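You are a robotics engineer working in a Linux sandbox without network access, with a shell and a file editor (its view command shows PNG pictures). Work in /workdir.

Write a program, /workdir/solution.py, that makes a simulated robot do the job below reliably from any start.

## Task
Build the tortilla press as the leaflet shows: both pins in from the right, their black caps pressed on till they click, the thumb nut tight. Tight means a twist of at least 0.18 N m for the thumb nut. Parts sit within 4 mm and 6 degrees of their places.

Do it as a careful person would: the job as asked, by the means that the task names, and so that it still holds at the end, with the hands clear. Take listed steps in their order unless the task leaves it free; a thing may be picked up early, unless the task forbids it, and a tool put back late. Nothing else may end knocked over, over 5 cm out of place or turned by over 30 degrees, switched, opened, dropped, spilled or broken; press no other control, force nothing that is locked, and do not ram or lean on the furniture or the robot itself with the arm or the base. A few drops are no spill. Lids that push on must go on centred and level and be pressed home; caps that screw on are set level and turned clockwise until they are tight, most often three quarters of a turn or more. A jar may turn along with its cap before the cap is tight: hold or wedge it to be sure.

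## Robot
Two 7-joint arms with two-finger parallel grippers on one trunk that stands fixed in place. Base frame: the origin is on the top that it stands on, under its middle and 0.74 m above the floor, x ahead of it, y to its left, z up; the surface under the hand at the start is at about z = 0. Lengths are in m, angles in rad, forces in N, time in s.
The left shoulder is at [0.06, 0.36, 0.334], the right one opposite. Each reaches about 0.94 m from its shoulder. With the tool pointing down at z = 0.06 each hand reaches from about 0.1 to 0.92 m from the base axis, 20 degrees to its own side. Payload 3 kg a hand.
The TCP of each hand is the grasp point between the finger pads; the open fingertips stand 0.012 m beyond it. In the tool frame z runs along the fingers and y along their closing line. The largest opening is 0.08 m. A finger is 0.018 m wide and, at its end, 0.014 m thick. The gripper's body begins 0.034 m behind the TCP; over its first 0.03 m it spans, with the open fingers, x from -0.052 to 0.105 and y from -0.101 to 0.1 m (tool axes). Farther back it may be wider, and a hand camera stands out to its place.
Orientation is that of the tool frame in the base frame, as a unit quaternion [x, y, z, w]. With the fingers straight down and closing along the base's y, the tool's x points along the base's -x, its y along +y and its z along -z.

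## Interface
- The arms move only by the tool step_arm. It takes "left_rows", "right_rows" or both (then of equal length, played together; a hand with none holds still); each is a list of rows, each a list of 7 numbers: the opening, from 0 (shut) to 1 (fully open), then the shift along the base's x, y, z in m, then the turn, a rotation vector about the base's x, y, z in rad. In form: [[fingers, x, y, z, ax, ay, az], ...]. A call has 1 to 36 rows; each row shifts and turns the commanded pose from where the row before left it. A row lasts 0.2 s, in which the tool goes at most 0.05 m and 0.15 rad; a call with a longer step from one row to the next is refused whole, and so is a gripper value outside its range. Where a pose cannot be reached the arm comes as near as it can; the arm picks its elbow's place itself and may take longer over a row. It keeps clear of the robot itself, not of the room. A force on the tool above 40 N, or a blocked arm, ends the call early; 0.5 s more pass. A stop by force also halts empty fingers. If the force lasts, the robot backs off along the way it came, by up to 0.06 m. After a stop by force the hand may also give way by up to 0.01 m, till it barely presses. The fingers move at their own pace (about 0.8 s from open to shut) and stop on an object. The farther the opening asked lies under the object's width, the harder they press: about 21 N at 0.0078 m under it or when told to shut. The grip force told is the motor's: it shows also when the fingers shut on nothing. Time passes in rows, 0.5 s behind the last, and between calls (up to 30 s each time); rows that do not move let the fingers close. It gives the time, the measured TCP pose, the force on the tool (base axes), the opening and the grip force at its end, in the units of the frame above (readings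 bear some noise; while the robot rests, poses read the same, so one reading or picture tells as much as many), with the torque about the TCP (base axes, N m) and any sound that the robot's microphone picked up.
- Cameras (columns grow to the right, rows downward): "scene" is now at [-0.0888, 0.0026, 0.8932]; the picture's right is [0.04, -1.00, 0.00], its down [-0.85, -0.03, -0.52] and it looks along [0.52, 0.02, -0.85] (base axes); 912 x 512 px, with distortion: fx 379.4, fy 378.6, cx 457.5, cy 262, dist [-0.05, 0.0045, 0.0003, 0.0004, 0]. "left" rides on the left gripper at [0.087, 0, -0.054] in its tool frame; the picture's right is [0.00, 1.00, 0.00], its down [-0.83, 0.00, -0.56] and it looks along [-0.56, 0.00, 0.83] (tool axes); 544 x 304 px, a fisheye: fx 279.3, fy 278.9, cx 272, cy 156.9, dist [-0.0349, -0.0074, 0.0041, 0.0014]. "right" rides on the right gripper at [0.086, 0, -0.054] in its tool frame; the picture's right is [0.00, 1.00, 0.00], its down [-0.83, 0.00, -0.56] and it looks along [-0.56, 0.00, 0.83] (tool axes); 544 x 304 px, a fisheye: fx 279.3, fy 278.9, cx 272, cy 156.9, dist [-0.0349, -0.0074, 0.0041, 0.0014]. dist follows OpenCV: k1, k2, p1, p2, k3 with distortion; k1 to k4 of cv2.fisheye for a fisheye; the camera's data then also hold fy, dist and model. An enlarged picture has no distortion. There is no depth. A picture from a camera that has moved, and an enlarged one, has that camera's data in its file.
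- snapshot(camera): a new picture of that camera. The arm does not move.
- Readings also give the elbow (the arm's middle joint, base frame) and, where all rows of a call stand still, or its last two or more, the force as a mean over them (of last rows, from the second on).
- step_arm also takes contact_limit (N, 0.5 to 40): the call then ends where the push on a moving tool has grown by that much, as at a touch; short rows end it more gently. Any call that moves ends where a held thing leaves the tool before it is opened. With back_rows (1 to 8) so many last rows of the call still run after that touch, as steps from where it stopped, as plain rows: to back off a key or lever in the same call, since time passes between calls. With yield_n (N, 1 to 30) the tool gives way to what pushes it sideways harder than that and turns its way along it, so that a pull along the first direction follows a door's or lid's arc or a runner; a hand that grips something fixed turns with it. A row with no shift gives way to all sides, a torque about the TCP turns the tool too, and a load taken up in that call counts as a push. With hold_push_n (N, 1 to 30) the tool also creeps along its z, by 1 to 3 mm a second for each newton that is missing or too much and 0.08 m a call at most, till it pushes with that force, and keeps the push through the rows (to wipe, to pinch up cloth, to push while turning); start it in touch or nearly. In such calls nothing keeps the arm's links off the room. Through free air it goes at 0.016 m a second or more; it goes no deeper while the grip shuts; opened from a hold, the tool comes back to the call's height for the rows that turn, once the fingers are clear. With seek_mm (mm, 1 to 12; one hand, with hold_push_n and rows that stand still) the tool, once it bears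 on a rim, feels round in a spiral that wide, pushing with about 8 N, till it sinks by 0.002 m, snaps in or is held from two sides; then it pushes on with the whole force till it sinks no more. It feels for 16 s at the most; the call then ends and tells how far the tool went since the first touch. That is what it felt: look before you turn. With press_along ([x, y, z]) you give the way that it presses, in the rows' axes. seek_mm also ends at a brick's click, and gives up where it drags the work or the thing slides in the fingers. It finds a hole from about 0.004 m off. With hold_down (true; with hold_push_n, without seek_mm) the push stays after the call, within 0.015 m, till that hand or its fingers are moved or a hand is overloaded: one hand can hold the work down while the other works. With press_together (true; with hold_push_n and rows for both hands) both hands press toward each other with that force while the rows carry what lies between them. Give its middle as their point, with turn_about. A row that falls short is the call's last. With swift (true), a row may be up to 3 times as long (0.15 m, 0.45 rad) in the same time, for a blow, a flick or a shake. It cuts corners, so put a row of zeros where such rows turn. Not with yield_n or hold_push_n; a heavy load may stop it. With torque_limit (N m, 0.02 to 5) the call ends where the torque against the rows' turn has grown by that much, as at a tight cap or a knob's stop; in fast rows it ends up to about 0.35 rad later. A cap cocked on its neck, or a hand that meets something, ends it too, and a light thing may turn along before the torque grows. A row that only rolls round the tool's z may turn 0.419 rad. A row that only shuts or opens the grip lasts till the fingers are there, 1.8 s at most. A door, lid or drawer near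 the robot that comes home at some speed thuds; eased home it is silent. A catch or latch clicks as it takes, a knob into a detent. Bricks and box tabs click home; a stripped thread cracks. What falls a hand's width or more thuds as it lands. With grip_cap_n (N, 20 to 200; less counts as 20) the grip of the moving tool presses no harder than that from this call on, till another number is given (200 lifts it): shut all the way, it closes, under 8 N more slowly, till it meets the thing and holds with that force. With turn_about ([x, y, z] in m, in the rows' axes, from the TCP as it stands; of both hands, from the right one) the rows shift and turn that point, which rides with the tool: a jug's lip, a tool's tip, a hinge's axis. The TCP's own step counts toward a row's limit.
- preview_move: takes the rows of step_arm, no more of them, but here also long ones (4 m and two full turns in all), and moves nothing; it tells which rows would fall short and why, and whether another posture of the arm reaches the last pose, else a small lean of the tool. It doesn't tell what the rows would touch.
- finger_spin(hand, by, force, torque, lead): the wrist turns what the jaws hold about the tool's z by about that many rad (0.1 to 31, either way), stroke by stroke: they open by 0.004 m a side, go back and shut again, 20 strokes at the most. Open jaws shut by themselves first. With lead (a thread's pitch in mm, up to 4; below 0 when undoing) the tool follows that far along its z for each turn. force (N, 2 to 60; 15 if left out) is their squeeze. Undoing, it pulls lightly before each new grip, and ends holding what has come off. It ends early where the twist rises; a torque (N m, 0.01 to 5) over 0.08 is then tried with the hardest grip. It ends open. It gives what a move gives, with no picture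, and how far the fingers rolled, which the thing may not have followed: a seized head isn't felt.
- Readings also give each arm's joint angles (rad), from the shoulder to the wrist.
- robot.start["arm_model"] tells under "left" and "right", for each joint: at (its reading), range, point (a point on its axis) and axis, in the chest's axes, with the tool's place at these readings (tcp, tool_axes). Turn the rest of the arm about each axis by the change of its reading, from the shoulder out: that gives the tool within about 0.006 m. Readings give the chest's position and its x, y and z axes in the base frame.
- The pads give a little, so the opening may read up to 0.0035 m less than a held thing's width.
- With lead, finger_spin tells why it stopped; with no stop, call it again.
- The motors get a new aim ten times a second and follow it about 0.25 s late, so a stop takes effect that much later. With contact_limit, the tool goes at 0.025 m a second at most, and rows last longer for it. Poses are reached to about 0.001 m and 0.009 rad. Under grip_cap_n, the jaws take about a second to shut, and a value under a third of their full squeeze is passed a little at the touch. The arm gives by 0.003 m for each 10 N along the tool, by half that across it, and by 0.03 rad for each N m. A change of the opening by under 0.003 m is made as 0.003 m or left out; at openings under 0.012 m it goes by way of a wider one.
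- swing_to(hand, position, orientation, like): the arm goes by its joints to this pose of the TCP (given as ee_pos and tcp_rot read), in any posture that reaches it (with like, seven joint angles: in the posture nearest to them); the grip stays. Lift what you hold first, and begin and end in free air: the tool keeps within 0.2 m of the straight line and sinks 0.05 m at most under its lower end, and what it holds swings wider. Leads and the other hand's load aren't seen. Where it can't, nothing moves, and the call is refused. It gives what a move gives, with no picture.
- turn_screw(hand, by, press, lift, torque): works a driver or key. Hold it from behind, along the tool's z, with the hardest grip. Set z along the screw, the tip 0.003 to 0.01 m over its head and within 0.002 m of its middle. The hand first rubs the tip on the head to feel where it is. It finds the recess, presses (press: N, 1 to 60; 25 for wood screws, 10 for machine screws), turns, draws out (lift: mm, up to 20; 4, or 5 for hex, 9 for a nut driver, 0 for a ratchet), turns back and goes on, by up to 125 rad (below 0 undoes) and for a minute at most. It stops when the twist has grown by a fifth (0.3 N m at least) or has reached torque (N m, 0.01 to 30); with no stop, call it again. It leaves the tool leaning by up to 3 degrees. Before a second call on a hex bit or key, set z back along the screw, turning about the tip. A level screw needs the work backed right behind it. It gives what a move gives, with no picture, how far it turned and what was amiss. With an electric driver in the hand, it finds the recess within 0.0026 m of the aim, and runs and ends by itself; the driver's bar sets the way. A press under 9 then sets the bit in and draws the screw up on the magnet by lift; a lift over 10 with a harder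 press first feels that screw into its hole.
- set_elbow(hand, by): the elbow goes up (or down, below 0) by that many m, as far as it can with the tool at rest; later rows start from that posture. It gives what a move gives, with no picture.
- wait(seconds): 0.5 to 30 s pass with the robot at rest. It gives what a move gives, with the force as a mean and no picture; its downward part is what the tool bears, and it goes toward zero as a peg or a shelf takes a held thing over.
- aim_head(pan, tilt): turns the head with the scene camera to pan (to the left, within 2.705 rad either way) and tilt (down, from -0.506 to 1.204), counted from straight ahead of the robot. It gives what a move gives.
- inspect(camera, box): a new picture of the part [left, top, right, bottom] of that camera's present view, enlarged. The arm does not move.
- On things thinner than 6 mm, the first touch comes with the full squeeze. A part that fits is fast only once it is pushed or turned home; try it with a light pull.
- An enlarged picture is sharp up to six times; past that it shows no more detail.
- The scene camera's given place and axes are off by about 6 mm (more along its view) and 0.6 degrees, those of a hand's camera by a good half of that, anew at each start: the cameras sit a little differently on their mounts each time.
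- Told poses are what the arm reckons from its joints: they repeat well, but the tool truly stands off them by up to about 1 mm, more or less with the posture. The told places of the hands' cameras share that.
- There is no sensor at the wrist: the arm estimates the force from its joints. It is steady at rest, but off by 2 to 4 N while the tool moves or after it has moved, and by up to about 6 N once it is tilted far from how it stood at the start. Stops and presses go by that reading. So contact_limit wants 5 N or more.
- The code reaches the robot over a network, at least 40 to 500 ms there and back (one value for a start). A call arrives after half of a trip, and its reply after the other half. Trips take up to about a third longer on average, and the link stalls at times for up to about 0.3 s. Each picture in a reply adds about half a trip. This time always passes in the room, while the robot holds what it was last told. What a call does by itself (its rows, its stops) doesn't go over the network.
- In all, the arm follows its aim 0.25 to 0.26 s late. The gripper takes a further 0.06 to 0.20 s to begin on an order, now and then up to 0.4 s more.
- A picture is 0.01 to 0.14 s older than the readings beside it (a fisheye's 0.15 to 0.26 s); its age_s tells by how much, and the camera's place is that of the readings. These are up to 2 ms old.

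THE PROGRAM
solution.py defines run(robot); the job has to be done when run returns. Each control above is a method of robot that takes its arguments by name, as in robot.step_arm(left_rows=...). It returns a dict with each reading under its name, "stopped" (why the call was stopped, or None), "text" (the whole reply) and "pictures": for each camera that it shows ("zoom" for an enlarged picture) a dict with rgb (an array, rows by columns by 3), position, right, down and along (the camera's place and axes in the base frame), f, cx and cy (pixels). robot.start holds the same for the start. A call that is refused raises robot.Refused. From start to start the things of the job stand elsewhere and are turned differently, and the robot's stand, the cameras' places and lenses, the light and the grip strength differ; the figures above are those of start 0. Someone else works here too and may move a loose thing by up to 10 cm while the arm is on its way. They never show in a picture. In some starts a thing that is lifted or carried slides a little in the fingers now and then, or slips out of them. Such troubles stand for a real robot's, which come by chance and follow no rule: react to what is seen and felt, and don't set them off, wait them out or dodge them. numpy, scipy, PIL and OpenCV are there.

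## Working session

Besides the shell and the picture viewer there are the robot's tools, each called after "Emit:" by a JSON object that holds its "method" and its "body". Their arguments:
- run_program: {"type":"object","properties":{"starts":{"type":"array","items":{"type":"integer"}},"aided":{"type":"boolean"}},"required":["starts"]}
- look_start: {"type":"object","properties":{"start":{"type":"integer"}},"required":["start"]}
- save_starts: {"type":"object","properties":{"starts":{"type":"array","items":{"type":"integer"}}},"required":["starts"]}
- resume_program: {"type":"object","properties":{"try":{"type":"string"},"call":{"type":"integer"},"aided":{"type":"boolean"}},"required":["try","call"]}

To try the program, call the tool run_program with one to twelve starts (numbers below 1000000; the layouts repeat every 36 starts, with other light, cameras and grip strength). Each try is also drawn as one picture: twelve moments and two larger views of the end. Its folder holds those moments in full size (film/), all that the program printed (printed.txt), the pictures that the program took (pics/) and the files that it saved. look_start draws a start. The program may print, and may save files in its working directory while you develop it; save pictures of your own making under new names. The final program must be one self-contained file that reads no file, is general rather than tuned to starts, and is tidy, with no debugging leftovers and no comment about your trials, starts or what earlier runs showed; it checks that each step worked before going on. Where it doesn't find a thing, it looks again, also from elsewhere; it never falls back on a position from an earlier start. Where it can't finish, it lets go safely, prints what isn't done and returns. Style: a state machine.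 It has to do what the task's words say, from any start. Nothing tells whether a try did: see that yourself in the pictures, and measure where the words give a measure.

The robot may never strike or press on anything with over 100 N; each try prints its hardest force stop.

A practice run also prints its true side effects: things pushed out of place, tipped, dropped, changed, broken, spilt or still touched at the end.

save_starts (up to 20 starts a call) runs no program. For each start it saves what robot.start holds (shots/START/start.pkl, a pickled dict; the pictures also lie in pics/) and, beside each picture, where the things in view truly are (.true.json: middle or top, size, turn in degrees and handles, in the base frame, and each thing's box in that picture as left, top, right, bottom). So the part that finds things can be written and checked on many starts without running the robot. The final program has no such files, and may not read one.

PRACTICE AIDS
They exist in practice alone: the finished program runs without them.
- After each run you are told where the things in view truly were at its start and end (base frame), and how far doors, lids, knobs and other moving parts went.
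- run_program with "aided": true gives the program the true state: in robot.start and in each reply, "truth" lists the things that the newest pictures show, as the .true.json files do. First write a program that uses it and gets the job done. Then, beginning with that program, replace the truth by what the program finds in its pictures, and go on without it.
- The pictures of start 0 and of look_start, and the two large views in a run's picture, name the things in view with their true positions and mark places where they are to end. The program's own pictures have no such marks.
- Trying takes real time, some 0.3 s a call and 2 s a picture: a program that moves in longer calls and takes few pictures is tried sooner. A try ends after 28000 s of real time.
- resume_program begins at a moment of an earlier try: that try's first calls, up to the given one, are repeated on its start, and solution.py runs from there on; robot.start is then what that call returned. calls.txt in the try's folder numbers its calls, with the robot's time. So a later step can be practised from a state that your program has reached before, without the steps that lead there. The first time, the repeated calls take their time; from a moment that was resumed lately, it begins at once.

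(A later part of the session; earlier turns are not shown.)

```bash
cd /workdir && cat src/70_grasps.py
```

```text
# ---------------------------------------------------------------- planning how to take and to place

PAD_MIDDLE = 3.5 * MM
PAD = np.mgrid[-7.5:8, 0:1, -3.5:11].reshape(3, -1).T * MM
HAND_CORNERS = np.concatenate(HAND.hulls + [FINGER.hulls[0] * (1, 0, 1)])
HAND_PROBES = np.concatenate(HAND.hulls + [HAND.skin[::17, 0]])
FINGER_PROBES = np.concatenate(FINGER.hulls)
HOVER = 60 * MM
RISE = 40 * MM
GOOD_GAP = 18 * MM
LAY_BY_COST = 1.5

Grasp = namedtuple('Grasp', 'tool width cost family')
Visit = namedtuple('Visit', 'cost tool opening empty loaded')
Plan = namedtuple('Plan', 'cost arm grasp origin pick site place')


class Site(namedtuple('Site', 'pose way run tilt', defaults=(-Z, 4 * MM, 92 * DEG))):
    """Where a thing is taken or put: it comes in along `way` over the last `run`,
    and the hand may lean by `tilt` at the most."""

    @property
    def entry(self):
        return frame(-self.way * self.run)

    @property
    def above(self):
        return frame(Z * RISE) @ self.entry

    def mouth(self, kind):
        """Where the thing's leading end is as it begins to go in."""
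        lead = (kind.corners @ self.pose[:3, :3].T @ self.way).max()
        return self.pose[:3, 3] + self.way * (lead - self.run)


def backed(tool, length):
    """The tool pose drawn back along the fingers."""
    return tool @ frame(-Z * length)


def tool_axes(closing, approach):
    return np.array([np.cross(closing, approach), closing, approach]).T


@cache
def grasps_of(kind):
    """Every way to take such a thing: the tool's pose in its frame, its width there, and a demerit."""
    grasps = []
    for number, hold in enumerate(kind.holds):
        signs = (1,) if kind.turned or len(kind.twins) > 1 and not hold.axis[2] else (1, -1)
        pitches = (0,) if kind.turned and hold.axis[2] else range(0, 360, 10)
        length = np.linalg.norm(hold.slide)
        slides = np.linspace(-1, 1, 2 * int(np.ceil(length / (12 * MM))) + 1) * (length > 0)
        for sign, pitch, slide, depth in itertools.product(signs, pitches, slides, np.arange(0, 10, 1.5) * MM):
            closing = sign * hold.axis
            approach = turn(closing * pitch * DEG) @ (-X if closing[2] else -Z)
            tool = frame(hold.aim + slide * hold.slide - (PAD_MIDDLE + depth) * approach, tool_axes(closing, approach))
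            touch = PAD[hold.covers(apply(tool, PAD))]
            span = np.linalg.norm(np.ptp(touch, axis=0)) if len(touch) else 0
            if span > 6.5 * MM:
                cost = 2 * max(1 - span / (15 * MM), 0) + depth / (16 * MM) + slide ** 2 * length / (50 * MM)
                grasps.append(Grasp(tool, hold.width, cost, (number, sign, pitch, round(slide * length / 0.03))))
    tools, solids = np.array([grasp.tool for grasp in grasps]), kind.shape.solids
    clear = HAND.cloud.gaps(tools, solids, GOOD_GAP) > 4 * MM
    for finger in range(2):
        poses = np.array([grasp.tool @ finger_poses(grasp.width + 2 * MM)[finger] for grasp in grasps])
        clear &= FINGER.cloud.gaps(poses, solids, MM) > 0.5 * MM
    return [grasp for grasp, ok in zip(grasps, clear) if ok]


def presses_of(kind):
    """Ways to set the edge of the shut fingertips against the upper end of a turned thing."""
    end = frame(Z * kind.corners[:, 2].max())
    return [Grasp(end @ frame(rotation=tool_axes(side * Y, turn(Y * lean * DEG) @ X)) @ placed(-9 * side, 0, -12),
                  0.0, abs(lean - 30) / 20, (lean, side)) for lean in (20, 30, 40, 50) for side in (1, -1)]


def least_gaps(shape, paths, solids):
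    """For each of several paths (columns) the least room round the shape at any of their poses (rows)."""
    paths = np.array(paths)
    return shape.cloud.gaps(paths.reshape(-1, 4, 4), solids, GOOD_GAP).reshape(paths.shape[:2]).min(0)


class Field:
    """Rough distances to some solids, laid out round a point for quick lookups."""

    PITCH, SIZE = 3 * MM, np.array([150, 150, 100])

    def __init__(self, solids, point):
        self.low = np.r_[point[:2] - self.PITCH * self.SIZE[:2] / 2, -2 * self.PITCH]
        self.distances = np.full(self.SIZE, GOOD_GAP, np.float32)
        for i, (pose, half) in enumerate(zip(solids.poses, solids.halves)):
            reach = np.abs(pose[:3, :3]) @ half + GOOD_GAP
            box = tuple(slice(a, b + 1) for a, b in zip(*self.cells(pose[:3, 3] + np.array([-reach, reach]))))
            points = np.moveaxis(np.mgrid[box], 0, -1) * self.PITCH + self.low
            near = solids.pick([i]).distances(points.reshape(-1, 3)).reshape(points.shape[:3])
            self.distances[box] = np.minimum(self.distances[box], near)

    def cells(self, points):
        return np.clip((points - self.low) / self.PITCH + 0.5, 0, self.SIZE - 1).astype(np.int32)

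    def gaps(self, poses, probes):
        """The least distance of the probes (shared, or a set for each pose) at each pose."""
        cells = self.cells(probes @ poses[:, :3, :3].transpose(0, 2, 1) + poses[:, None, :3, 3])
        return self.distances[cells[..., 0], cells[..., 1], cells[..., 2]].min(1)


class Access:
    """How a hand can stand at a site, for each grasp (rows) and each equal turn of the thing (columns).

    The other arm counts as parked unless its solids are given; `leeway` is taken off the room that is asked for."""

    def __init__(self, cell, thing, site, grasps, beside=None, leeway=0.0):
        self.cell, self.site, self.grasps, self.beside, self.leeway = cell, site, grasps, beside, leeway
        self.room, self.mouth = cell.world.solids(thing), site.mouth(thing.kind)
        self.turns = thing.kind.levelled(site.pose) @ thing.kind.symmetries
        self.holds = np.array([grasp.tool for grasp in grasps])
        self.visits, self.refusals = {}, Counter()

    @cached_property
    def leans(self):
        """What the lean of the hand costs; infinite where it's too much or the hand is under the table."""
        heights = (self.turns[:, 2] @ self.holds).reshape(-1, 4)
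        tilts = np.arccos(np.clip(-heights[:, 2], -1, 1))
        lowest = (heights[:, :3] @ HAND_CORNERS.T).min(1) + heights[:, 3]
        possible = (tilts < self.site.tilt) & (lowest > 0.5 * MM - self.leeway)
        return np.where(possible, 0.7 * tilts ** 2 + 2 * np.abs(heights[:, 1]), np.inf).reshape(len(self.holds), -1)

    @cached_property
    def hopes(self):
        """Rough costs: those of the lean and of the room round the hand."""
        field = Field(Solids.join([self.room] + [arm.model.column for arm in self.cell.arms]), self.site.pose[:3, 3])
        hopes = self.leans.copy()
        for index, grasp in enumerate(self.grasps):
            possible = np.isfinite(hopes[index])
            if possible.any():
                tools = self.turns[possible] @ grasp.tool
                fingers = np.concatenate([apply(pose, FINGER_PROBES) for pose in finger_poses(grasp.width + 4 * MM)])
                palm = field.gaps(tools, HAND_PROBES)
                free = (palm > -self.leeway) & (field.gaps(tools, fingers) > -MM - self.leeway)
                hopes[index, possible] += np.where(free, self.palm_cost(palm), np.inf)
        return hopes

    @staticmethod
    def palm_cost(gaps):
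        return 1.2 * (1 - gaps / GOOD_GAP) + 1.5 * np.maximum(1 - gaps / (6 * MM), 0)

    def visit(self, arm, index):
        """The best way for this arm to stand there with that grasp, or None."""
        family = arm, self.grasps[index].family
        if (arm, index) not in self.visits and self.refusals[family] < 4:
            tools, costs, openings = self.fitting(arm, index)
            visit = self.visits[arm, index] = self.reaching(arm, tools, costs, openings) if len(tools) else None
            self.refusals[family] += 0 if visit else 2 if len(tools) else 0.5
        return self.visits.get((arm, index))

    def best(self, arm):
        """The best way for this arm to stand there with any of the grasps, or None."""
        visits = [visit._replace(cost=visit.cost + grasp.cost) for index, grasp in enumerate(self.grasps)
                  for visit in [self.visit(arm, index)] if visit]
        return min(visits, key=lambda visit: visit.cost, default=None)

    def obstacles(self, arm):
        return Solids.join([self.room, self.beside or arm.other.parked])

    def fitting(self, arm, index):
        """The tool poses for that grasp in which the hand has room to come and go, their costs and openings."""
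        grasp, site = self.grasps[index], self.site
        chosen = np.argsort(self.hopes[index])[:min(np.isfinite(self.hopes[index]).sum(), 24)]
        chosen = chosen[arm.model.may_reach(self.turns[chosen] @ grasp.tool)]
        tools, costs = self.turns[chosen] @ grasp.tool, self.leans[index, chosen]
        solids = Solids.join([self.obstacles(arm), arm.model.column])
        empty = [backed(tools, HOVER * share) for share in (0, 0.2, 0.5, 1)]
        loaded = [(frame() + site.entry) / 2 @ tools, site.entry @ tools,
                  (site.entry + site.above) / 2 @ tools, site.above @ tools]
        palm = least_gaps(HAND, empty + loaded, solids)
        shut = least_gaps(FINGER, [path @ finger for path in loaded for finger in finger_poses(grasp.width)], solids)
        openings = grasp.width + np.array([16, 10, 6]) * MM * (grasp.width > 0)
        gaps = np.array([least_gaps(FINGER, [path @ finger for path in empty[:3] for finger in finger_poses(opening)],
                                    solids) for opening in openings])
        free = (np.minimum(gaps, shut) > 0.8 * MM - self.leeway) & (palm > 1.8 * MM - self.leeway)
        tight = np.where(free, np.maximum(1 - gaps / (4 * MM), 0), np.inf) + [[0], [0.2], [0.6]]
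        keep = free.any(0)
        return tools[keep], (costs + self.palm_cost(palm) + tight.min(0))[keep], openings[tight.argmin(0)][keep]

    def reaching(self, arm, tools, costs, openings):
        """The best of the tool poses that the arm can reach and come to, or None."""
        room, above = self.obstacles(arm), self.site.above @ tools
        postures, strains = arm.postures(tools, room)
        ends = []
        for poses in (backed(tools, HOVER), above):
            end, reached = arm.model.solve(poses, postures, 8)
            strains = np.maximum(strains, np.where(reached, arm.strain(end, room), np.inf))
            ends.append(end)
        costs = costs + strains + [not arm.camera.sees(pose, self.mouth, room) for pose in above]
        best = costs.argmin()
        if np.isinf(costs[best]):
            return None
        return Visit(costs[best], tools[best], openings[best], ends[0][best], ends[1][best])


def plan_transfer(start, end):
    """The best grasp that serves at both sites, or None."""
    grasps, best, found = start.grasps, None, 0
    hopes = [grasp.cost for grasp in grasps] + start.hopes.min(1) + end.hopes.min(1)
    arms = start.cell.arms_for((start.site.pose + end.site.pose)[:3, 3] / 2)
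    for index in np.argsort(hopes):
        if np.isinf(hopes[index]) or best and (found > 8 or hopes[index] > best.cost - 0.5):
            break
        for arm in arms:
            pick = start.visit(arm, index)
            place = pick and end.visit(arm, index)
            if place:
                plan = Plan(grasps[index].cost + pick.cost + place.cost, arm, grasps[index],
                            start.site, pick, end.site, place)
                best, found = min(best or plan, plan, key=lambda p: p.cost), found + 1
                if plan.cost < hopes[index] + 1.5:
                    break
    return best


def free_spots(world, thing, radius):
    """Level places with room for a thing of that radius: on each surface the best toward either side."""
    others = [other for other in world.things if other is not thing]
    rims = np.concatenate([apply(other.pose, other.shape.edges[:, 0]) for other in others])
    skin = np.concatenate([apply(other.pose, other.shape.skin[:, 0]) for other in others])
    grid = np.mgrid[0.34:0.7:0.005, -0.3:0.3:0.005, 0:1].reshape(3, -1).T
    solids = Solids.join([other.solids for other in others])
    tops = solids.poses[:, 2, 3] + solids.halves[:, 2]
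    covered = (np.abs(solids.local(grid)[..., :2]) < solids.halves[:, None, :2]).all(2)
    firm = (solids.poses[:, 2, 2] > 0.999) & (solids.halves[:, :2].min(1) > 14.5 * MM)
    grid[:, 2] = (covered * (tops * firm)[:, None]).max(0)
    for seat in world.seats(TALL_POST) + world.seats(DOWEL):
        grid = grid[np.linalg.norm(grid[:, :2] - seat[:2, 3], axis=1) > 0.04]
    spots = {}
    for level in np.unique(grid[grid[:, 2] < 0.08, 2]):
        points = grid[grid[:, 2] == level]
        rim, wall = (cKDTree(things[:, :2]).query(points[:, :2])[0]
                     for things in (rims[rims[:, 2] > level - MM], skin[skin[:, 2] > level + 2 * MM]))
        for side in (-1, 1):
            merits = np.minimum(wall, 0.07) - 0.3 * np.linalg.norm(points[:, :2] - (0.5, 0.2 * side), axis=1)
            merits[(rim < min(radius + 4 * MM, 0.05)) | (wall < radius + 12 * MM)] = -np.inf
            if np.isfinite(merits.max()):
                spots[level, merits.argmax()] = points[merits.argmax()]
    return list(spots.values())


def lay_bys(world, thing):
    """Sites where the thing could be put down for a while."""
    kind = thing.kind
    for up in kind.rests:
        rolls = kind.turned and not up[2]
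        radius = np.linalg.norm(np.cross(kind.corners, up), axis=1).max() + 15 * MM * rolls
        for spot in free_spots(world, thing, radius):
            if np.linalg.norm(spot[:2] - thing.position[:2]) > 20 * MM:
                for yaw in (0,) if kind.turned and up[2] else (0, 90, 180, 270):
                    yield Site(kind.resting(up, spot, yaw * DEG))


def grasps_for(thing):
    """The grasps of its kind; for an angular thing that leans, also those that take it as if it lay flat."""
    grasps, up = grasps_of(thing.kind), thing.pose[2, :3]
    face = np.round(up / np.abs(up).max() * 0.6)
    if thing.kind.turned or not 8 * DEG < angle_between(face, up) < 30 * DEG:
        return grasps
    flat = frame(rotation=turn_onto(face, up))
    return grasps + [Grasp(flat @ tool, width + 3 * MM, cost + 2, (family, 'askew')) for tool, width, cost, family in grasps]


def origin_of(world, thing):
    """The site where a thing lies; out of a seat it has to be drawn some way."""
    seats = world.seats(thing.kind) + [world.base.pose @ step.seat for step in STEPS if step.kind is thing.kind]
    seated = any(np.linalg.norm(seat[:3, 3] - thing.position) < 20 * MM for seat in seats)
    return Site(thing.pose, run=22 * MM) if seated else Site(thing.pose)


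def plan_move(cell, thing, site, beside=None):
    """How to bring the thing to the site, or else to a lay-by from where it's easier; None if there's no way."""
    grasps = grasps_for(thing)
    demerits = np.array([grasp.cost for grasp in grasps])
    start, end = Access(cell, thing, origin_of(cell.world, thing), grasps), Access(cell, thing, site, grasps, beside)
    best = plan_transfer(start, end)
    if best and best.cost < 3 * LAY_BY_COST:
        return best

    def hope(stop):
        return sum((demerits + stop.leans.min(1) + access.hopes.min(1)).min() for access in (start, end))

    stops = [Access(cell, thing, lay_by, grasps) for lay_by in lay_bys(cell.world, thing)]
    found = 0
    for stop in sorted(stops, key=hope):
        if found > 3 or hope(stop) + LAY_BY_COST >= (best.cost if best else np.inf):
            break
        first = plan_transfer(start, stop)
        second = first and plan_transfer(stop, end)
        if first:
            cost = max(first.cost, second.cost) + 0.3 * min(first.cost, second.cost) if second else first.cost + 50
            plan = first._replace(cost=cost + LAY_BY_COST)
            best, found = min(best or plan, plan, key=lambda p: p.cost), found + bool(second)
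    return best
```

```bash
cd /workdir && cat src/80_survey.py src/85_sight.py src/90_job.py; cat dev/harness.py cfg.py build.py
```

```text
# ---------------------------------------------------------------- surveying the table

def blocks(*bounds):
    """Boxes from their bounds in mm."""
    shape = Shape(1000)
    for xs, ys, zs in bounds:
        shape.box(xs, ys, zs)
    return shape.solids


ENVELOPE = blocks(((-400, 1300), (-900, 900), (-50, 0)), ((-400, 1300), (548, 700), (0, 1500)),
                  ((-400, 1300), (-900, -510), (0, 300)), ((-130, 50), (-50, 50), (0, 1000)))
UNSEEN_PARTS = blocks(((280, 900), (-500, 540), (0, 125)))
UNSEEN_STAND = blocks(((80, 380), (-260, 310), (0, 270)))
OVERVIEWS = [((0.5, 0.17), 0, 0.29), ((0.46, 0.13), -90 * DEG, 0.29)]


def patch(centre, half, heights=(0, 0.04)):
    """The corners of a level box."""
    return np.array([(centre[0] + a * half[0], centre[1] + b * half[1], z)
                     for a in (-1, 1) for b in (-1, 1) for z in heights])


def scene_views(cell, low=TABLE[0], high=TABLE[1]):
    """Enlarged pictures of the scene camera that cover that part of the table."""
    counts = np.ceil(np.subtract(high, low) / (0.24, 0.35))
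    size = np.subtract(high, low) / counts
    views = [cell.look(cell.head, np.eye(4), patch(low + size * (i + 0.5, j + 0.5), size / 2 + 0.015), cell.head_stance)
             for i in range(int(counts[0])) for j in range(int(counts[1]))]
    return [view for view in views if view]


def standpoint():
    return Estimate(shift=0.5 * MM, rotation=0.03 * DEG)


def survey(cell):
    """Find the press base, calibrate the cameras on it, and find what stays put; gives the views taken."""
    world = cell.world
    world.room = Solids.join([ENVELOPE, UNSEEN_PARTS, UNSEEN_STAND])
    for arm in cell.arms:
        arm.park()
    world.room, world.things = Solids(), []
    views = scene_views(cell)
    base = sight_base(views, (0.3, -0.25), (0.72, 0.25))
    if not base:
        raise Trouble('the press base is not to be seen')
    calibrate(views, [base], [2, 2, 1.5, 1], [(views[0], base.pose)])
    take_white(views, base)
    world.things.append(base)
    unseen = [UNSEEN_STAND] * len(Search(world, views, (0.1, -0.25), (0.45, 0.25)).find([LEAFLET]))
    world.room = Solids.join([ENVELOPE, UNSEEN_PARTS, *unseen])
    tiles, sightings = [], []
    for arm in cell.arms:
        for (x, y), heading, range_ in OVERVIEWS:
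            arm.stand_to_see(np.array([x, base.position[1] + y * arm.side, 0.13]), range_, heading * arm.side, 20 * DEG)
            stance = standpoint()
            view = arm.look(patch(base.position, (0.14, 0.1), [0.032]), stance)
            seen = view and sight_base([view], base.position[:2] - 0.04, base.position[:2] + 0.04)
            if seen:
                sightings.append((view, seen.pose))
            tiles += [arm.look(patch((x, base.position[1] + y * arm.side), (0.115, 0.115)), stance)
                      for x in (0.27, 0.46, 0.66) for y in (0.19, 0.39)]
        arm.park()
    if len({id(view.mount) for view, _ in sightings}) < len(cell.arms):
        raise Trouble('a hand camera does not see the press base')
    views += [view for view, _ in sightings]
    calibrate(views, [base], [2, 2, 1.5, 1], sightings)
    take_white(views, base)
    views += [view for view in tiles if view]
    world.room = Solids.join([ENVELOPE, *unseen])
    Search(world, views).find([PIN_BOARD, POST_BOARD])
    calibrate(views, [thing for thing in world.things if thing.kind is not LEAFLET], [3, 2, 1.5, 1])
    return views


def blind_spot(world, views, low, high):
    """The middle of the part of the table that the views show least well."""
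    xs, ys = (np.arange(a, b, 0.02) for a, b in zip(low, high))
    points = np.stack(np.meshgrid(xs, ys, [0.015]), -1).reshape(-1, 3)
    screen, seen = world.solids(), {}
    for view in views:
        seen[id(view.stance)] = seen.get(id(view.stance), False) | in_sight(view, points, screen)
    lack = 0.5 ** sum(seen.values()) * (screen.distances(points + 0.03 * Z).min(0) > 0)
    for stand in world.all(LEAFLET):
        lack *= stand.solids.distances(points).min(0) > 0.016
    lack *= np.hypot(points[:, 0] - 0.06, np.abs(points[:, 1]) - 0.36) > 0.12
    nearness = np.exp(-((points[:, None] - points[None]) ** 2).sum(2) / 0.08 ** 2)
    return points[(nearness @ lack * (lack > 0)).argmax()]


def hunt(cell, kinds, views, low=TABLE[0], high=TABLE[1], looks=6):
    """Search the views for these things, and take more views while some are missing; gives those."""
    missing = Search(cell.world, views, low, high).find(kinds)
    for look in range(looks):
        if not missing:
            break
        spot = blind_spot(cell.world, views, low, high)
        arm = cell.arms_for(spot)[0]
        arm.other.park()
        arm.stand_to_see(spot, 0.32, look * 135 * DEG, 15 * DEG)
        view = arm.look(patch(spot, (0.11, 0.11)), standpoint())
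        views = views + [view] * bool(view)
        missing = Search(cell.world, views, np.maximum(spot[:2] - 0.13, low), np.minimum(spot[:2] + 0.13, high)).find(missing)
    return missing


# ---------------------------------------------------------------- close looks

PLAIN = 0.5


def around(points, margin):
    return np.concatenate([points + margin * side * axis for side in (-1, 1) for axis in (X, Y, Z)])


def confirm(thing, views, screen, reaches):
    """Fit a thing within what is believed of it; gives how well the views then bear it out."""
    fit([Match(view, thing) for view in views], [thing], screen, np.array(reaches) * MM)
    edges, colour, _ = support(thing, views, screen)
    thing.score = edges * min(1, 0.5 + colour)
    return thing.score


def resight(world, thing, views):
    """Bring a loose thing's pose up to date from close views; tells whether it's still about there."""
    kind, screen = thing.kind, world.solids(thing)
    guesses = [thing.pose] + [thing.pose @ alike for alike in kind.lookalikes if kind.radius < 0.04 or kind is LEVER]
    fits = []
    for guess in guesses:
        free = Thing(kind, guess).believe(3 * MM, min(15 * DEG, 6 * MM / kind.radius))
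        confirm(free, views, screen, [5, 4, 3, 2, 1.5, 1])
        rest = Thing(kind, world.at_rest(free, 3 * MM, thing))
        if rest.pose is not free.pose:
            rest.believe((3 * MM, 3 * MM, 0.2 * MM), (0.05 * DEG, 0.05 * DEG, 5 * DEG))
            rest.score = confirm(rest, views, screen, [3, 2, 1.5, 1]) + 0.05
        fits += [free, rest]
    best = max(fits, key=lambda fitted: fitted.score)
    if best.score > PLAIN:
        thing.pose, thing.score = best.pose, best.score
    return best.score > PLAIN


def sight_load(arm, view):
    """Bring up to date how the load sits in the fingers; tells whether the view shows it there."""
    thing, tool = arm.load.thing, arm.pose
    screen, best = arm.cell.world.solids(thing), None
    slips = [(0, 0, 0)] + list(itertools.product((0, 5 * MM), (0, 4 * MM, 9 * MM), np.array([0, 12, -12, 30, -30]) * DEG))[1:]
    for number, (aside, down, pitch) in enumerate(slips):
        pivot = tool @ frame((aside, 0, PAD_MIDDLE + down), turn(Y * pitch)) @ frame(-Z * PAD_MIDDLE)
        guess = Thing(thing.kind, pivot @ arm.load.grasp)
        loose = 3 if number else 1
        guess.believe(np.array([1.5 * loose, 0.7, loose]) * MM, np.array([1.5, 3 * loose, 1.5]) * DEG, tool[:3, :3])
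        confirm(guess, [view], screen, [3, 2, 1.5, 1, 0.7, 0.5])
        best = max(best or guess, guess, key=lambda fitted: fitted.score)
        if best.score > SURE:
            break
    if best.score > PLAIN:
        thing.pose, thing.score = best.pose, best.score
        arm.load = Load(thing, inverse(tool) @ best.pose)
    return best.score > PLAIN


def register(world, views, ignored):
    """Set the press, with all that is built into it, where these views show it; gives how well they do."""
    base = world.base
    base.move_to(BASE.resting(Z, base.position * (1, 1, 0), np.arctan2(*base.pose[1::-1, 0])))
    base.believe(np.array([2, 2, 0.6]) * MM, np.array([0.08, 0.08, 0.6]) * DEG)
    press = [base, *base.riders]
    matches = [Match(view, thing) for thing in press for view in views]
    fit(matches, [base], world.solids(ignored, *press), np.array([3, 2, 1.5, 1, 0.7, 0.5]) * MM)
    shares = np.array([edges_found(thing, view, world.solids(ignored, thing)) for view, thing in matches])
    return (shares[:, 0].sum() + 6) / (shares[:, 1].sum() + 10)


# ---------------------------------------------------------------- the job

ENTRY_GAP = 4 * MM
TOUCH = 8
SEATING_PUSH = 14
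ATTEMPTS = 8
PARTS = [LONG_PIN, SHORT_PIN, TALL_POST, TALL_POST, PLATE, LEVER, BLOCK, GRIP, NUT,
         SHORT_POST, SHORT_POST, CAP, CAP, DOWEL, DOWEL]


class Job:
    """The state machine. Each state is a method that returns the next one."""

    def __init__(self, robot):
        self.cell = Cell(robot)
        self.world = self.cell.world
        self.built, self.troubles = {}, Counter()
        self.part = self.plan = self.views = None

    def run(self):
        state = self.survey_table
        while state:
            state = self.advance(state)

    def advance(self, state):
        return state()

    @property
    def step(self):
        return STEPS[len(self.built)]

    @property
    def arm(self):
        return self.plan.arm

    def seat(self, step):
        """The step's site with the part all the way in, following the part that it goes into."""
        base = self.world.base.pose
        site = Site(base @ step.seat, base[:3, :3] @ step.way, step.run + ENTRY_GAP, (3 if step.kind is NUT else 92) * DEG)
        if step.anchor:
            meant = base @ next(other.seat for other in STEPS if other.name == step.anchor)
            mouth = site.mouth(step.kind)
            site = site._replace(pose=shifted(site.pose, apply(self.built[step.anchor].pose @ inverse(meant), mouth) - mouth))
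        return site

    def goal(self):
        """The site where the fingers are to let go of the present part."""
        site, short = self.seat(self.step), self.step.short
        return site._replace(pose=shifted(site.pose, -site.way * short), run=site.run - short)

    # -------- finding and taking a part

    def survey_table(self):
        hunt(self.cell, PARTS, survey(self.cell))
        for thing in self.world.things:
            if thing.kind.holds:
                thing.pose = self.world.at_rest(thing, 3 * MM)
        return self.choose

    def choose(self):
        if len(self.built) == len(STEPS):
            return self.finish
        loose = [thing for thing in self.world.all(self.step.kind) if thing not in self.built.values()]
        site = self.goal()
        plans = [(plan, thing) for thing in ([self.part] if self.part in loose else loose)
                 for plan in [plan_move(self.cell, thing, site)] if plan]
        if not plans:
            raise Trouble(f'no way to take the {self.step.name}')
        self.plan, self.part = min(plans, key=lambda pair: pair[0].cost)
        self.direct = self.plan.site is site
        return self.approach

    def approach(self):
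        """Come over the part and look at it from two heights."""
        arm, part, pick = self.arm, self.part, self.plan.pick
        arm.other.park()
        arm.grip(pick.opening)
        arm.travel(pick.empty, backed(pick.tool, HOVER))
        planned, stance, views = self.plan.origin.pose, Estimate(), []
        for height in (HOVER, HOVER / 2):
            arm.go(backed(part.pose @ inverse(planned) @ pick.tool, height), settle=1)
            views.append(arm.look(around(part.corners, 8 * MM), stance))
            if not resight(self.world, part, views):
                raise Trouble(f'the {self.step.name} is not where it was')
            change = step_between(planned, part.pose)
            if np.linalg.norm(change[:3]) > 4 * MM or np.linalg.norm(change[3:]) > 7 * DEG:
                arm.go(backed(arm.aim, HOVER - height))
                return self.choose
        return self.grasp

    def grasp(self):
        arm, part, plan = self.arm, self.part, self.plan
        tool = part.pose @ inverse(plan.origin.pose) @ plan.pick.tool
        arm.aim_at(backed(tool, HOVER / 2))
        if arm.move(tool, contact_limit=TOUCH, settle=2) and distance(arm.pose, tool) > 2.5 * MM:
            raise Trouble(f'the hand met something on its way to the {self.step.name}')
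        arm.grip(0)
        if not -4 * MM < arm.width - plan.grasp.width < 3 * MM:
            raise Trouble(f'the fingers did not get hold of the {self.step.name}')
        off_centre = (inverse(arm.pose) @ tool)[1, 3]
        arm.load = Load(part, frame(-Y * off_centre) @ inverse(arm.pose) @ part.pose)
        arm.go(plan.origin.above @ arm.aim, pace=15 * MM, settle=1)
        return self.carry

    # -------- putting it in

    def look_at_load(self, mouth=None):
        arm, part = self.arm, self.part
        points = part.corners if mouth is None else np.r_[part.corners, around(mouth[None], 25 * MM)]
        view = arm.look(around(points, 5 * MM))
        if not sight_load(arm, view):
            raise Trouble(f'the {self.step.name} is not seen in the fingers')
        view.screen = Solids.join([view.screen, part.solids])
        return view

    def carry(self):
        arm, part = self.arm, self.part
        self.look_at_load()
        site = self.goal() if self.direct else self.plan.site
        held = Grasp(inverse(arm.load.grasp), self.plan.grasp.width, 0, None)
        place = Access(self.cell, part, site, [held], leeway=2 * MM).best(arm)
        if not place:
            raise Trouble(f'the {self.step.name} cannot be put in as it is held')
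        self.plan = self.plan._replace(site=site, place=place)
        arm.travel(place.loaded, site.above @ place.tool)
        return self.line_up if self.direct else self.lay_down

    def tool_for(self, site):
        """The pose of the tool in which its load is at the site."""
        return self.part.kind.matched(site.pose, self.part.pose) @ inverse(self.arm.load.grasp)

    def lay_down(self):
        arm, site = self.arm, self.plan.site
        self.look_at_load()
        tool = self.tool_for(site)
        arm.aim_at(site.entry @ tool)
        arm.move(shifted(tool, -Z * 0.5 * MM), contact_limit=TOUCH, settle=2)
        self.let_go()
        return self.choose

    def line_up(self):
        """Bring the part before its hole, measuring it against the press."""
        arm, step, views = self.arm, self.step, []
        for _ in range(4):
            views = views[:1] + [self.look_at_load(self.goal().mouth(step.kind))]
            if register(self.world, views, self.part) < PLAIN:
                raise Trouble('the press is not where it was')
            if step.anchor:
                anchor = self.built[step.anchor].believe(0.7 * MM, 0.7 * DEG)
                confirm(anchor, views, self.world.solids(anchor, self.part), [2, 1.5, 1, 0.7])
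            site = self.goal()
            tool = site.entry @ self.tool_for(site)
            if distance(arm.pose, tool) < 0.3 * MM:
                break
            arm.aim_at(tool)
        self.plan = self.plan._replace(site=site)
        return self.insert

    def still_to_go(self):
        site = self.plan.site
        return (site.pose[:3, 3] - self.part.position) @ site.way

    def insert(self):
        arm, site = self.arm, self.plan.site
        arm.move(shifted(arm.aim, site.way * (site.run + 0.5 * MM)), pace=5 * MM, contact_limit=TOUCH, settle=2)
        if self.still_to_go() > 2 * MM:
            raise Trouble(f'the {self.step.name} does not go in')
        self.let_go()
        return self.verify

    def let_go(self):
        arm = self.arm
        arm.load = None
        arm.grip(self.plan.place.opening)
        arm.go(backed(arm.aim, HOVER), pace=15 * MM, settle=1)

    def verify(self):
        arm, part, step = self.arm, self.part, self.step
        views = [arm.look(around(part.corners, 20 * MM))]
        register(self.world, views, part)
        seat = self.seat(step).pose
        part.pose = part.kind.matched(seat, seat)
        score = confirm(part.believe(1.5 * MM, 2 * DEG), views, self.world.solids(part), [4, 3, 2, 1.5, 1, 0.7])
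        off, askew = part.kind.misfit(part.pose, seat)
        if score < PLAIN or off > 2.5 * MM or askew > 4 * DEG:
            raise Trouble(f'the {step.name} is not in its place')
        self.built[step.name] = part
        self.world.base.riders.append(part)
        return self.choose

    def finish(self):
        for arm in self.cell.arms:
            arm.park()


def run(robot):
    Job(robot).run()
"""Development wrapper: logs calls and fits, saves checkpoints. solution.py: from harness import run"""
import sys, os, json, pickle, time, traceback
sys.path.insert(0,'/workdir/dev')
import sol; from sol import *
from dv import overlay
np.set_printoptions(precision=2,suppress=True,linewidth=200)
CFG=json.load(open('/workdir/dev/cfg.json'))
LOG=None; T0=time.time()
def log(*a):
    if LOG: print(*a,file=LOG,flush=True)
    else: print(*a)
def mm(v): return (np.asarray(v)*1000).round(1)
def show(d): return f'{mm(d[:3])} {(np.asarray(d[3:])/DEG).round(1)}'
class Proxy:
    def __init__(s,robot,n=0): s.robot,s.n,s.start,s.Refused=robot,n,robot.start,robot.Refused
    def __getattr__(s,name):
        def call(**k):
            s.n+=1
            try: r=getattr(s.robot,name)(**k)
            except s.Refused as e: log(f'  #{s.n} {name} REFUSED {e}'); raise
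            if name!='inspect':
                o={a:b for a,b in k.items() if not a.endswith('rows') and a not in('like','orientation','position','hand')}
                for h in('left','right'):
                    if k.get('hand')==h or h+'_rows' in k:
                        rows=np.array(k.get(h+'_rows',[[0]*7])); m=f"{len(rows)}r {mm(rows[:,1:4].sum(0))}" if h+'_rows' in k else name
                        log(f"  #{s.n} t{r['t']:.0f} {h[0]} {m} {o or ''} -> {mm(r[h+'_ee_pos'])} F{np.round(r[h+'_ft_force'],1)} w{r[h+'_gripper_width']*1000:.1f}",r['stopped'] or '',*[f'{a}={b}' for a,b in r.items() if a not in KNOWN and not a.startswith(('left_','right_'))])
                if name=='finger_spin' or r['stopped'] or 'seek_mm' in k or 'click' in r['text']: log('     ',' | '.join(l for l in r['text'].split('\n') if not l.startswith(('left_','right_','t:','chest','head')))[:600])
            return r
        return call
KNOWN={'stopped','text','t','pictures','truth','chest position','chest axes','head pan, tilt'}
GLOB={id(v):k for k,v in vars(sol).items() if isinstance(v,Kind)}; GLOB.update({id(v.shape):k+'.shape' for k,v in vars(sol).items() if isinstance(v,Kind)})
class P(pickle.Pickler):
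    def persistent_id(s,o): return 'robot' if isinstance(o,Proxy) else GLOB.get(id(o))
class U(pickle.Unpickler):
    robot=None
    def persistent_load(s,k): return s.robot if k=='robot' else eval(k,vars(sol))
def load(path,robot=None):
    u=U(open(path,'rb')); u.robot=robot; return u.load()
def save(obj,path): P(open(path,'wb')).dump(obj)
ROBOT=None; N=[0]
def picture(tag,view,bodies,screen):
    N[0]+=1; os.makedirs('ov',exist_ok=True)
    cv2.imwrite(f'ov/{ROBOT.n if ROBOT else 0:04}_{tag}.jpg',overlay(view,bodies,screen)[...,::-1])
def wrap():
    r0,s0,g0,c0,p0=sol.resight,sol.sight_load,sol.register,sol.confirm,sol.plan_move
    def keep(tag,*a):
        if CFG.get('keep'): os.makedirs('fits',exist_ok=True); save(a,f'fits/{ROBOT.n:04}_{tag}.pkl')
    def resight(world,thing,views):
        keep('see',world,thing,views); b=thing.pose; ok=r0(world,thing,views)
        log(f'   resight {thing.kind.name} {ok} {thing.score:.2f} d',show(step_between(b,thing.pose)),'at',mm(thing.position),thing.pose[:3,2].round(2)); picture('see',views[-1],[thing],world.solids(thing)); return ok
    def sight_load(arm,view):
        keep('load',arm,view); b=arm.load.grasp; ok=s0(arm,view); t=arm.load.thing
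        log(f'   load {ok} {t.score:.2f} d',show(step_between(b,arm.load.grasp))); picture('load',view,[t],arm.cell.world.solids(t)); return ok
    def register(world,views,ignored):
        keep('reg',world,views,ignored); b=world.base.pose; s=g0(world,views,ignored)
        log(f'   register {s:.2f} d',show(step_between(b,world.base.pose)),'at',mm(world.base.position)); picture('reg',views[-1],[world.base,*world.base.riders],Solids.join([views[-1].screen,ignored.solids])); return s
    def confirm(thing,views,screen,reaches):
        b=thing.pose; s=c0(thing,views,screen,reaches)
        if sys._getframe(1).f_code.co_name not in('resight','sight_load'):
            log(f'   confirm {thing.kind.name} {s:.2f} d',show(step_between(b,thing.pose))); picture('conf',views[-1],[thing],screen)
        return s
    def plan_move(cell,thing,site,*a):
        t=time.time(); p=p0(cell,thing,site,*a); tilt=lambda v:int(np.degrees(np.arccos(np.clip(-v.tool[2,2],-1,1)))+.5)
        log(f'   plan {thing.kind.name} {mm(thing.position)} {time.time()-t:.0f}s',p and f'{p.arm.name} {p.cost:.1f} g {p.grasp.cost:.1f} {p.grasp.family} pick {p.pick.cost:.1f}/{tilt(p.pick)} place {p.place.cost:.1f}/{tilt(p.place)} {"" if p.site is site else mm(p.site.pose[:3,3])}'); return p
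    sol.resight,sol.sight_load,sol.register,sol.confirm,sol.plan_move=resight,sight_load,register,confirm,plan_move
def run(robot):
    global LOG,ROBOT
    LOG=open('log.txt','w'); wrap(); ROBOT=robot=Proxy(robot); os.makedirs('ck',exist_ok=True)
    sol.print=lambda *a:(log('PRINT',*a),print(*a))
    if 'arm_model' not in robot.start or robot.start['t']>0:
        robot.n=int(os.path.basename(CFG['ck']).split('_')[0]); job,name=load(CFG['ck'],robot); state=getattr(job,CFG.get('state') or name)
    else: job=Job(robot); state=job.survey_table
    try:
        if CFG.get('exp'):
            g=dict(globals(),job=job,robot=robot); exec(open(CFG['exp']).read(),g); return
        while state:
            name=state.__name__; st=STEPS[len(job.built)].name if len(job.built)<len(STEPS) else 'end'
            log(f'== #{robot.n} {name} [{st}] real {time.time()-T0:.0f} cpu {time.process_time():.0f}')
            save((job,name),f'ck/{robot.n:04}_{name}.pkl')
            if CFG.get('stop')==[st,name]: break
            state=job.advance(state)
    except Exception:
        log(traceback.format_exc()); print(traceback.format_exc()[-300:])
    log(f'== #{robot.n} end real {time.time()-T0:.0f} cpu {time.process_time():.0f}')
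import sys,json,subprocess
subprocess.run(['python3','/workdir/build.py'])
c={}
for a in sys.argv[1:]:
    k,v=a.split('=',1); c[k]=v.split(',') if k=='stop' else v
if 'ck' in c:
    import glob; r,n=c['ck'].split('/')[:2]; f=sorted(glob.glob(f'/workdir/runs/{r}*/ck/{int(n):04}_{c.pop("at","")}*'),key=lambda f:__import__('os').path.getmtime(f)); c['ck']=f[0]; print(f)
json.dump(c,open('/workdir/dev/cfg.json','w'))
open('/workdir/solution.py','w').write("import sys\nsys.path.insert(0,'/workdir/dev')\nfrom harness import run\n")
import glob,sys
src=''.join(open(f).read() for f in sorted(glob.glob('/workdir/src/*.py')))
open('/workdir/dev/sol.py','w').write(src)
if len(sys.argv)>1:
    extra='' if sys.argv[1]=='-' else '\n\n'+open(sys.argv[1]).read()
    open('/workdir/solution.py','w').write(src+extra)
```

```bash
cd /workdir && python3 cfg.py keep=1 "stop=long pin,choose" && cat solution.py
```

```text
import sys
sys.path.insert(0,'/workdir/dev')
from harness import run
```

Emit:
{"method": "run_program", "body": {"starts": [2]}}

```text
start 2: the program ran to its end; ended at 208 s after 143 calls; force stops 0; side effects: press short1 is still touched; picture: runs/011_start2/film.png
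truly, at the start (base frame, m): short post middle [0.64, -0.148, 0.029], turned -14.0 degrees; tall post middle [0.585, -0.211, 0.058], turned 92.0 degrees; short post middle [0.645, -0.318, 0.029], turned 10.0 degrees; tall post middle [0.583, -0.151, 0.058], turned 92.0 degrees; press plate middle [0.432, -0.268, 0.027], turned -174.0 degrees; dowel middle [0.333, 0.186, 0.024], turned 67.0 degrees; dowel middle [0.297, 0.357, 0.018], turned -55.0 degrees; pressure block middle [0.435, 0.254, 0.013], turned 90.0 degrees; press lever middle [0.5, 0.29, 0.038], turned -180.0 degrees; red grip middle [0.344, 0.266, 0.021], turned -25.0 degrees; long pin middle [0.62, 0.288, 0.022], turned 78.0 degrees; short pin middle [0.565, 0.256, 0.022], turned 87.0 degrees; thumb nut middle [0.314, 0.432, 0.009], turned -75.0 degrees; pin cap middle [0.645, -0.279, 0.015], turned 92.0 degrees; pin cap middle [0.608, -0.09, 0.009], turned 10.0 degrees; pin board middle [0.49, 0.284, 0.012], turned 90.0 degrees
truly, at the end (base frame, m): short post middle [0.64, -0.148, 0.029], turned -14.0 degrees; tall post middle [0.382, 0.047, 0.064], turned 90.0 degrees; short post middle [0.582, 0.092, 0.037], turned 90.0 degrees; tall post middle [0.382, 0.0, 0.064], turned 91.0 degrees; press plate middle [0.432, -0.268, 0.027], turned -174.0 degrees; dowel middle [0.333, 0.186, 0.024], turned 67.0 degrees; dowel middle [0.297, 0.357, 0.018], turned -55.0 degrees; pressure block middle [0.435, 0.254, 0.013], turned 90.0 degrees; press lever middle [0.5, 0.29, 0.038], turned -180.0 degrees; red grip middle [0.344, 0.266, 0.021], turned -25.0 degrees; long pin middle [0.62, 0.288, 0.022], turned 78.0 degrees; short pin middle [0.565, 0.256, 0.022], turned 87.0 degrees; thumb nut middle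 [0.314, 0.432, 0.009], turned -75.0 degrees; pin cap middle [0.608, -0.09, 0.009], turned 10.0 degrees; press base middle [0.48, 0.024, 0.016], turned 90.0 degrees; pin board middle [0.49, 0.284, 0.012], turned 90.0 degrees
"/workdir/dev/harness.py", line 81, in run
    state=job.advance(state)
  File "/workdir/dev/sol.py", line 2084, in advance
    return state()
  File "/workdir/dev/sol.py", line 2225, in insert
    raise Trouble(f'the {self.step.name} does not go in')
sol.Trouble: the left short post does not go in
```

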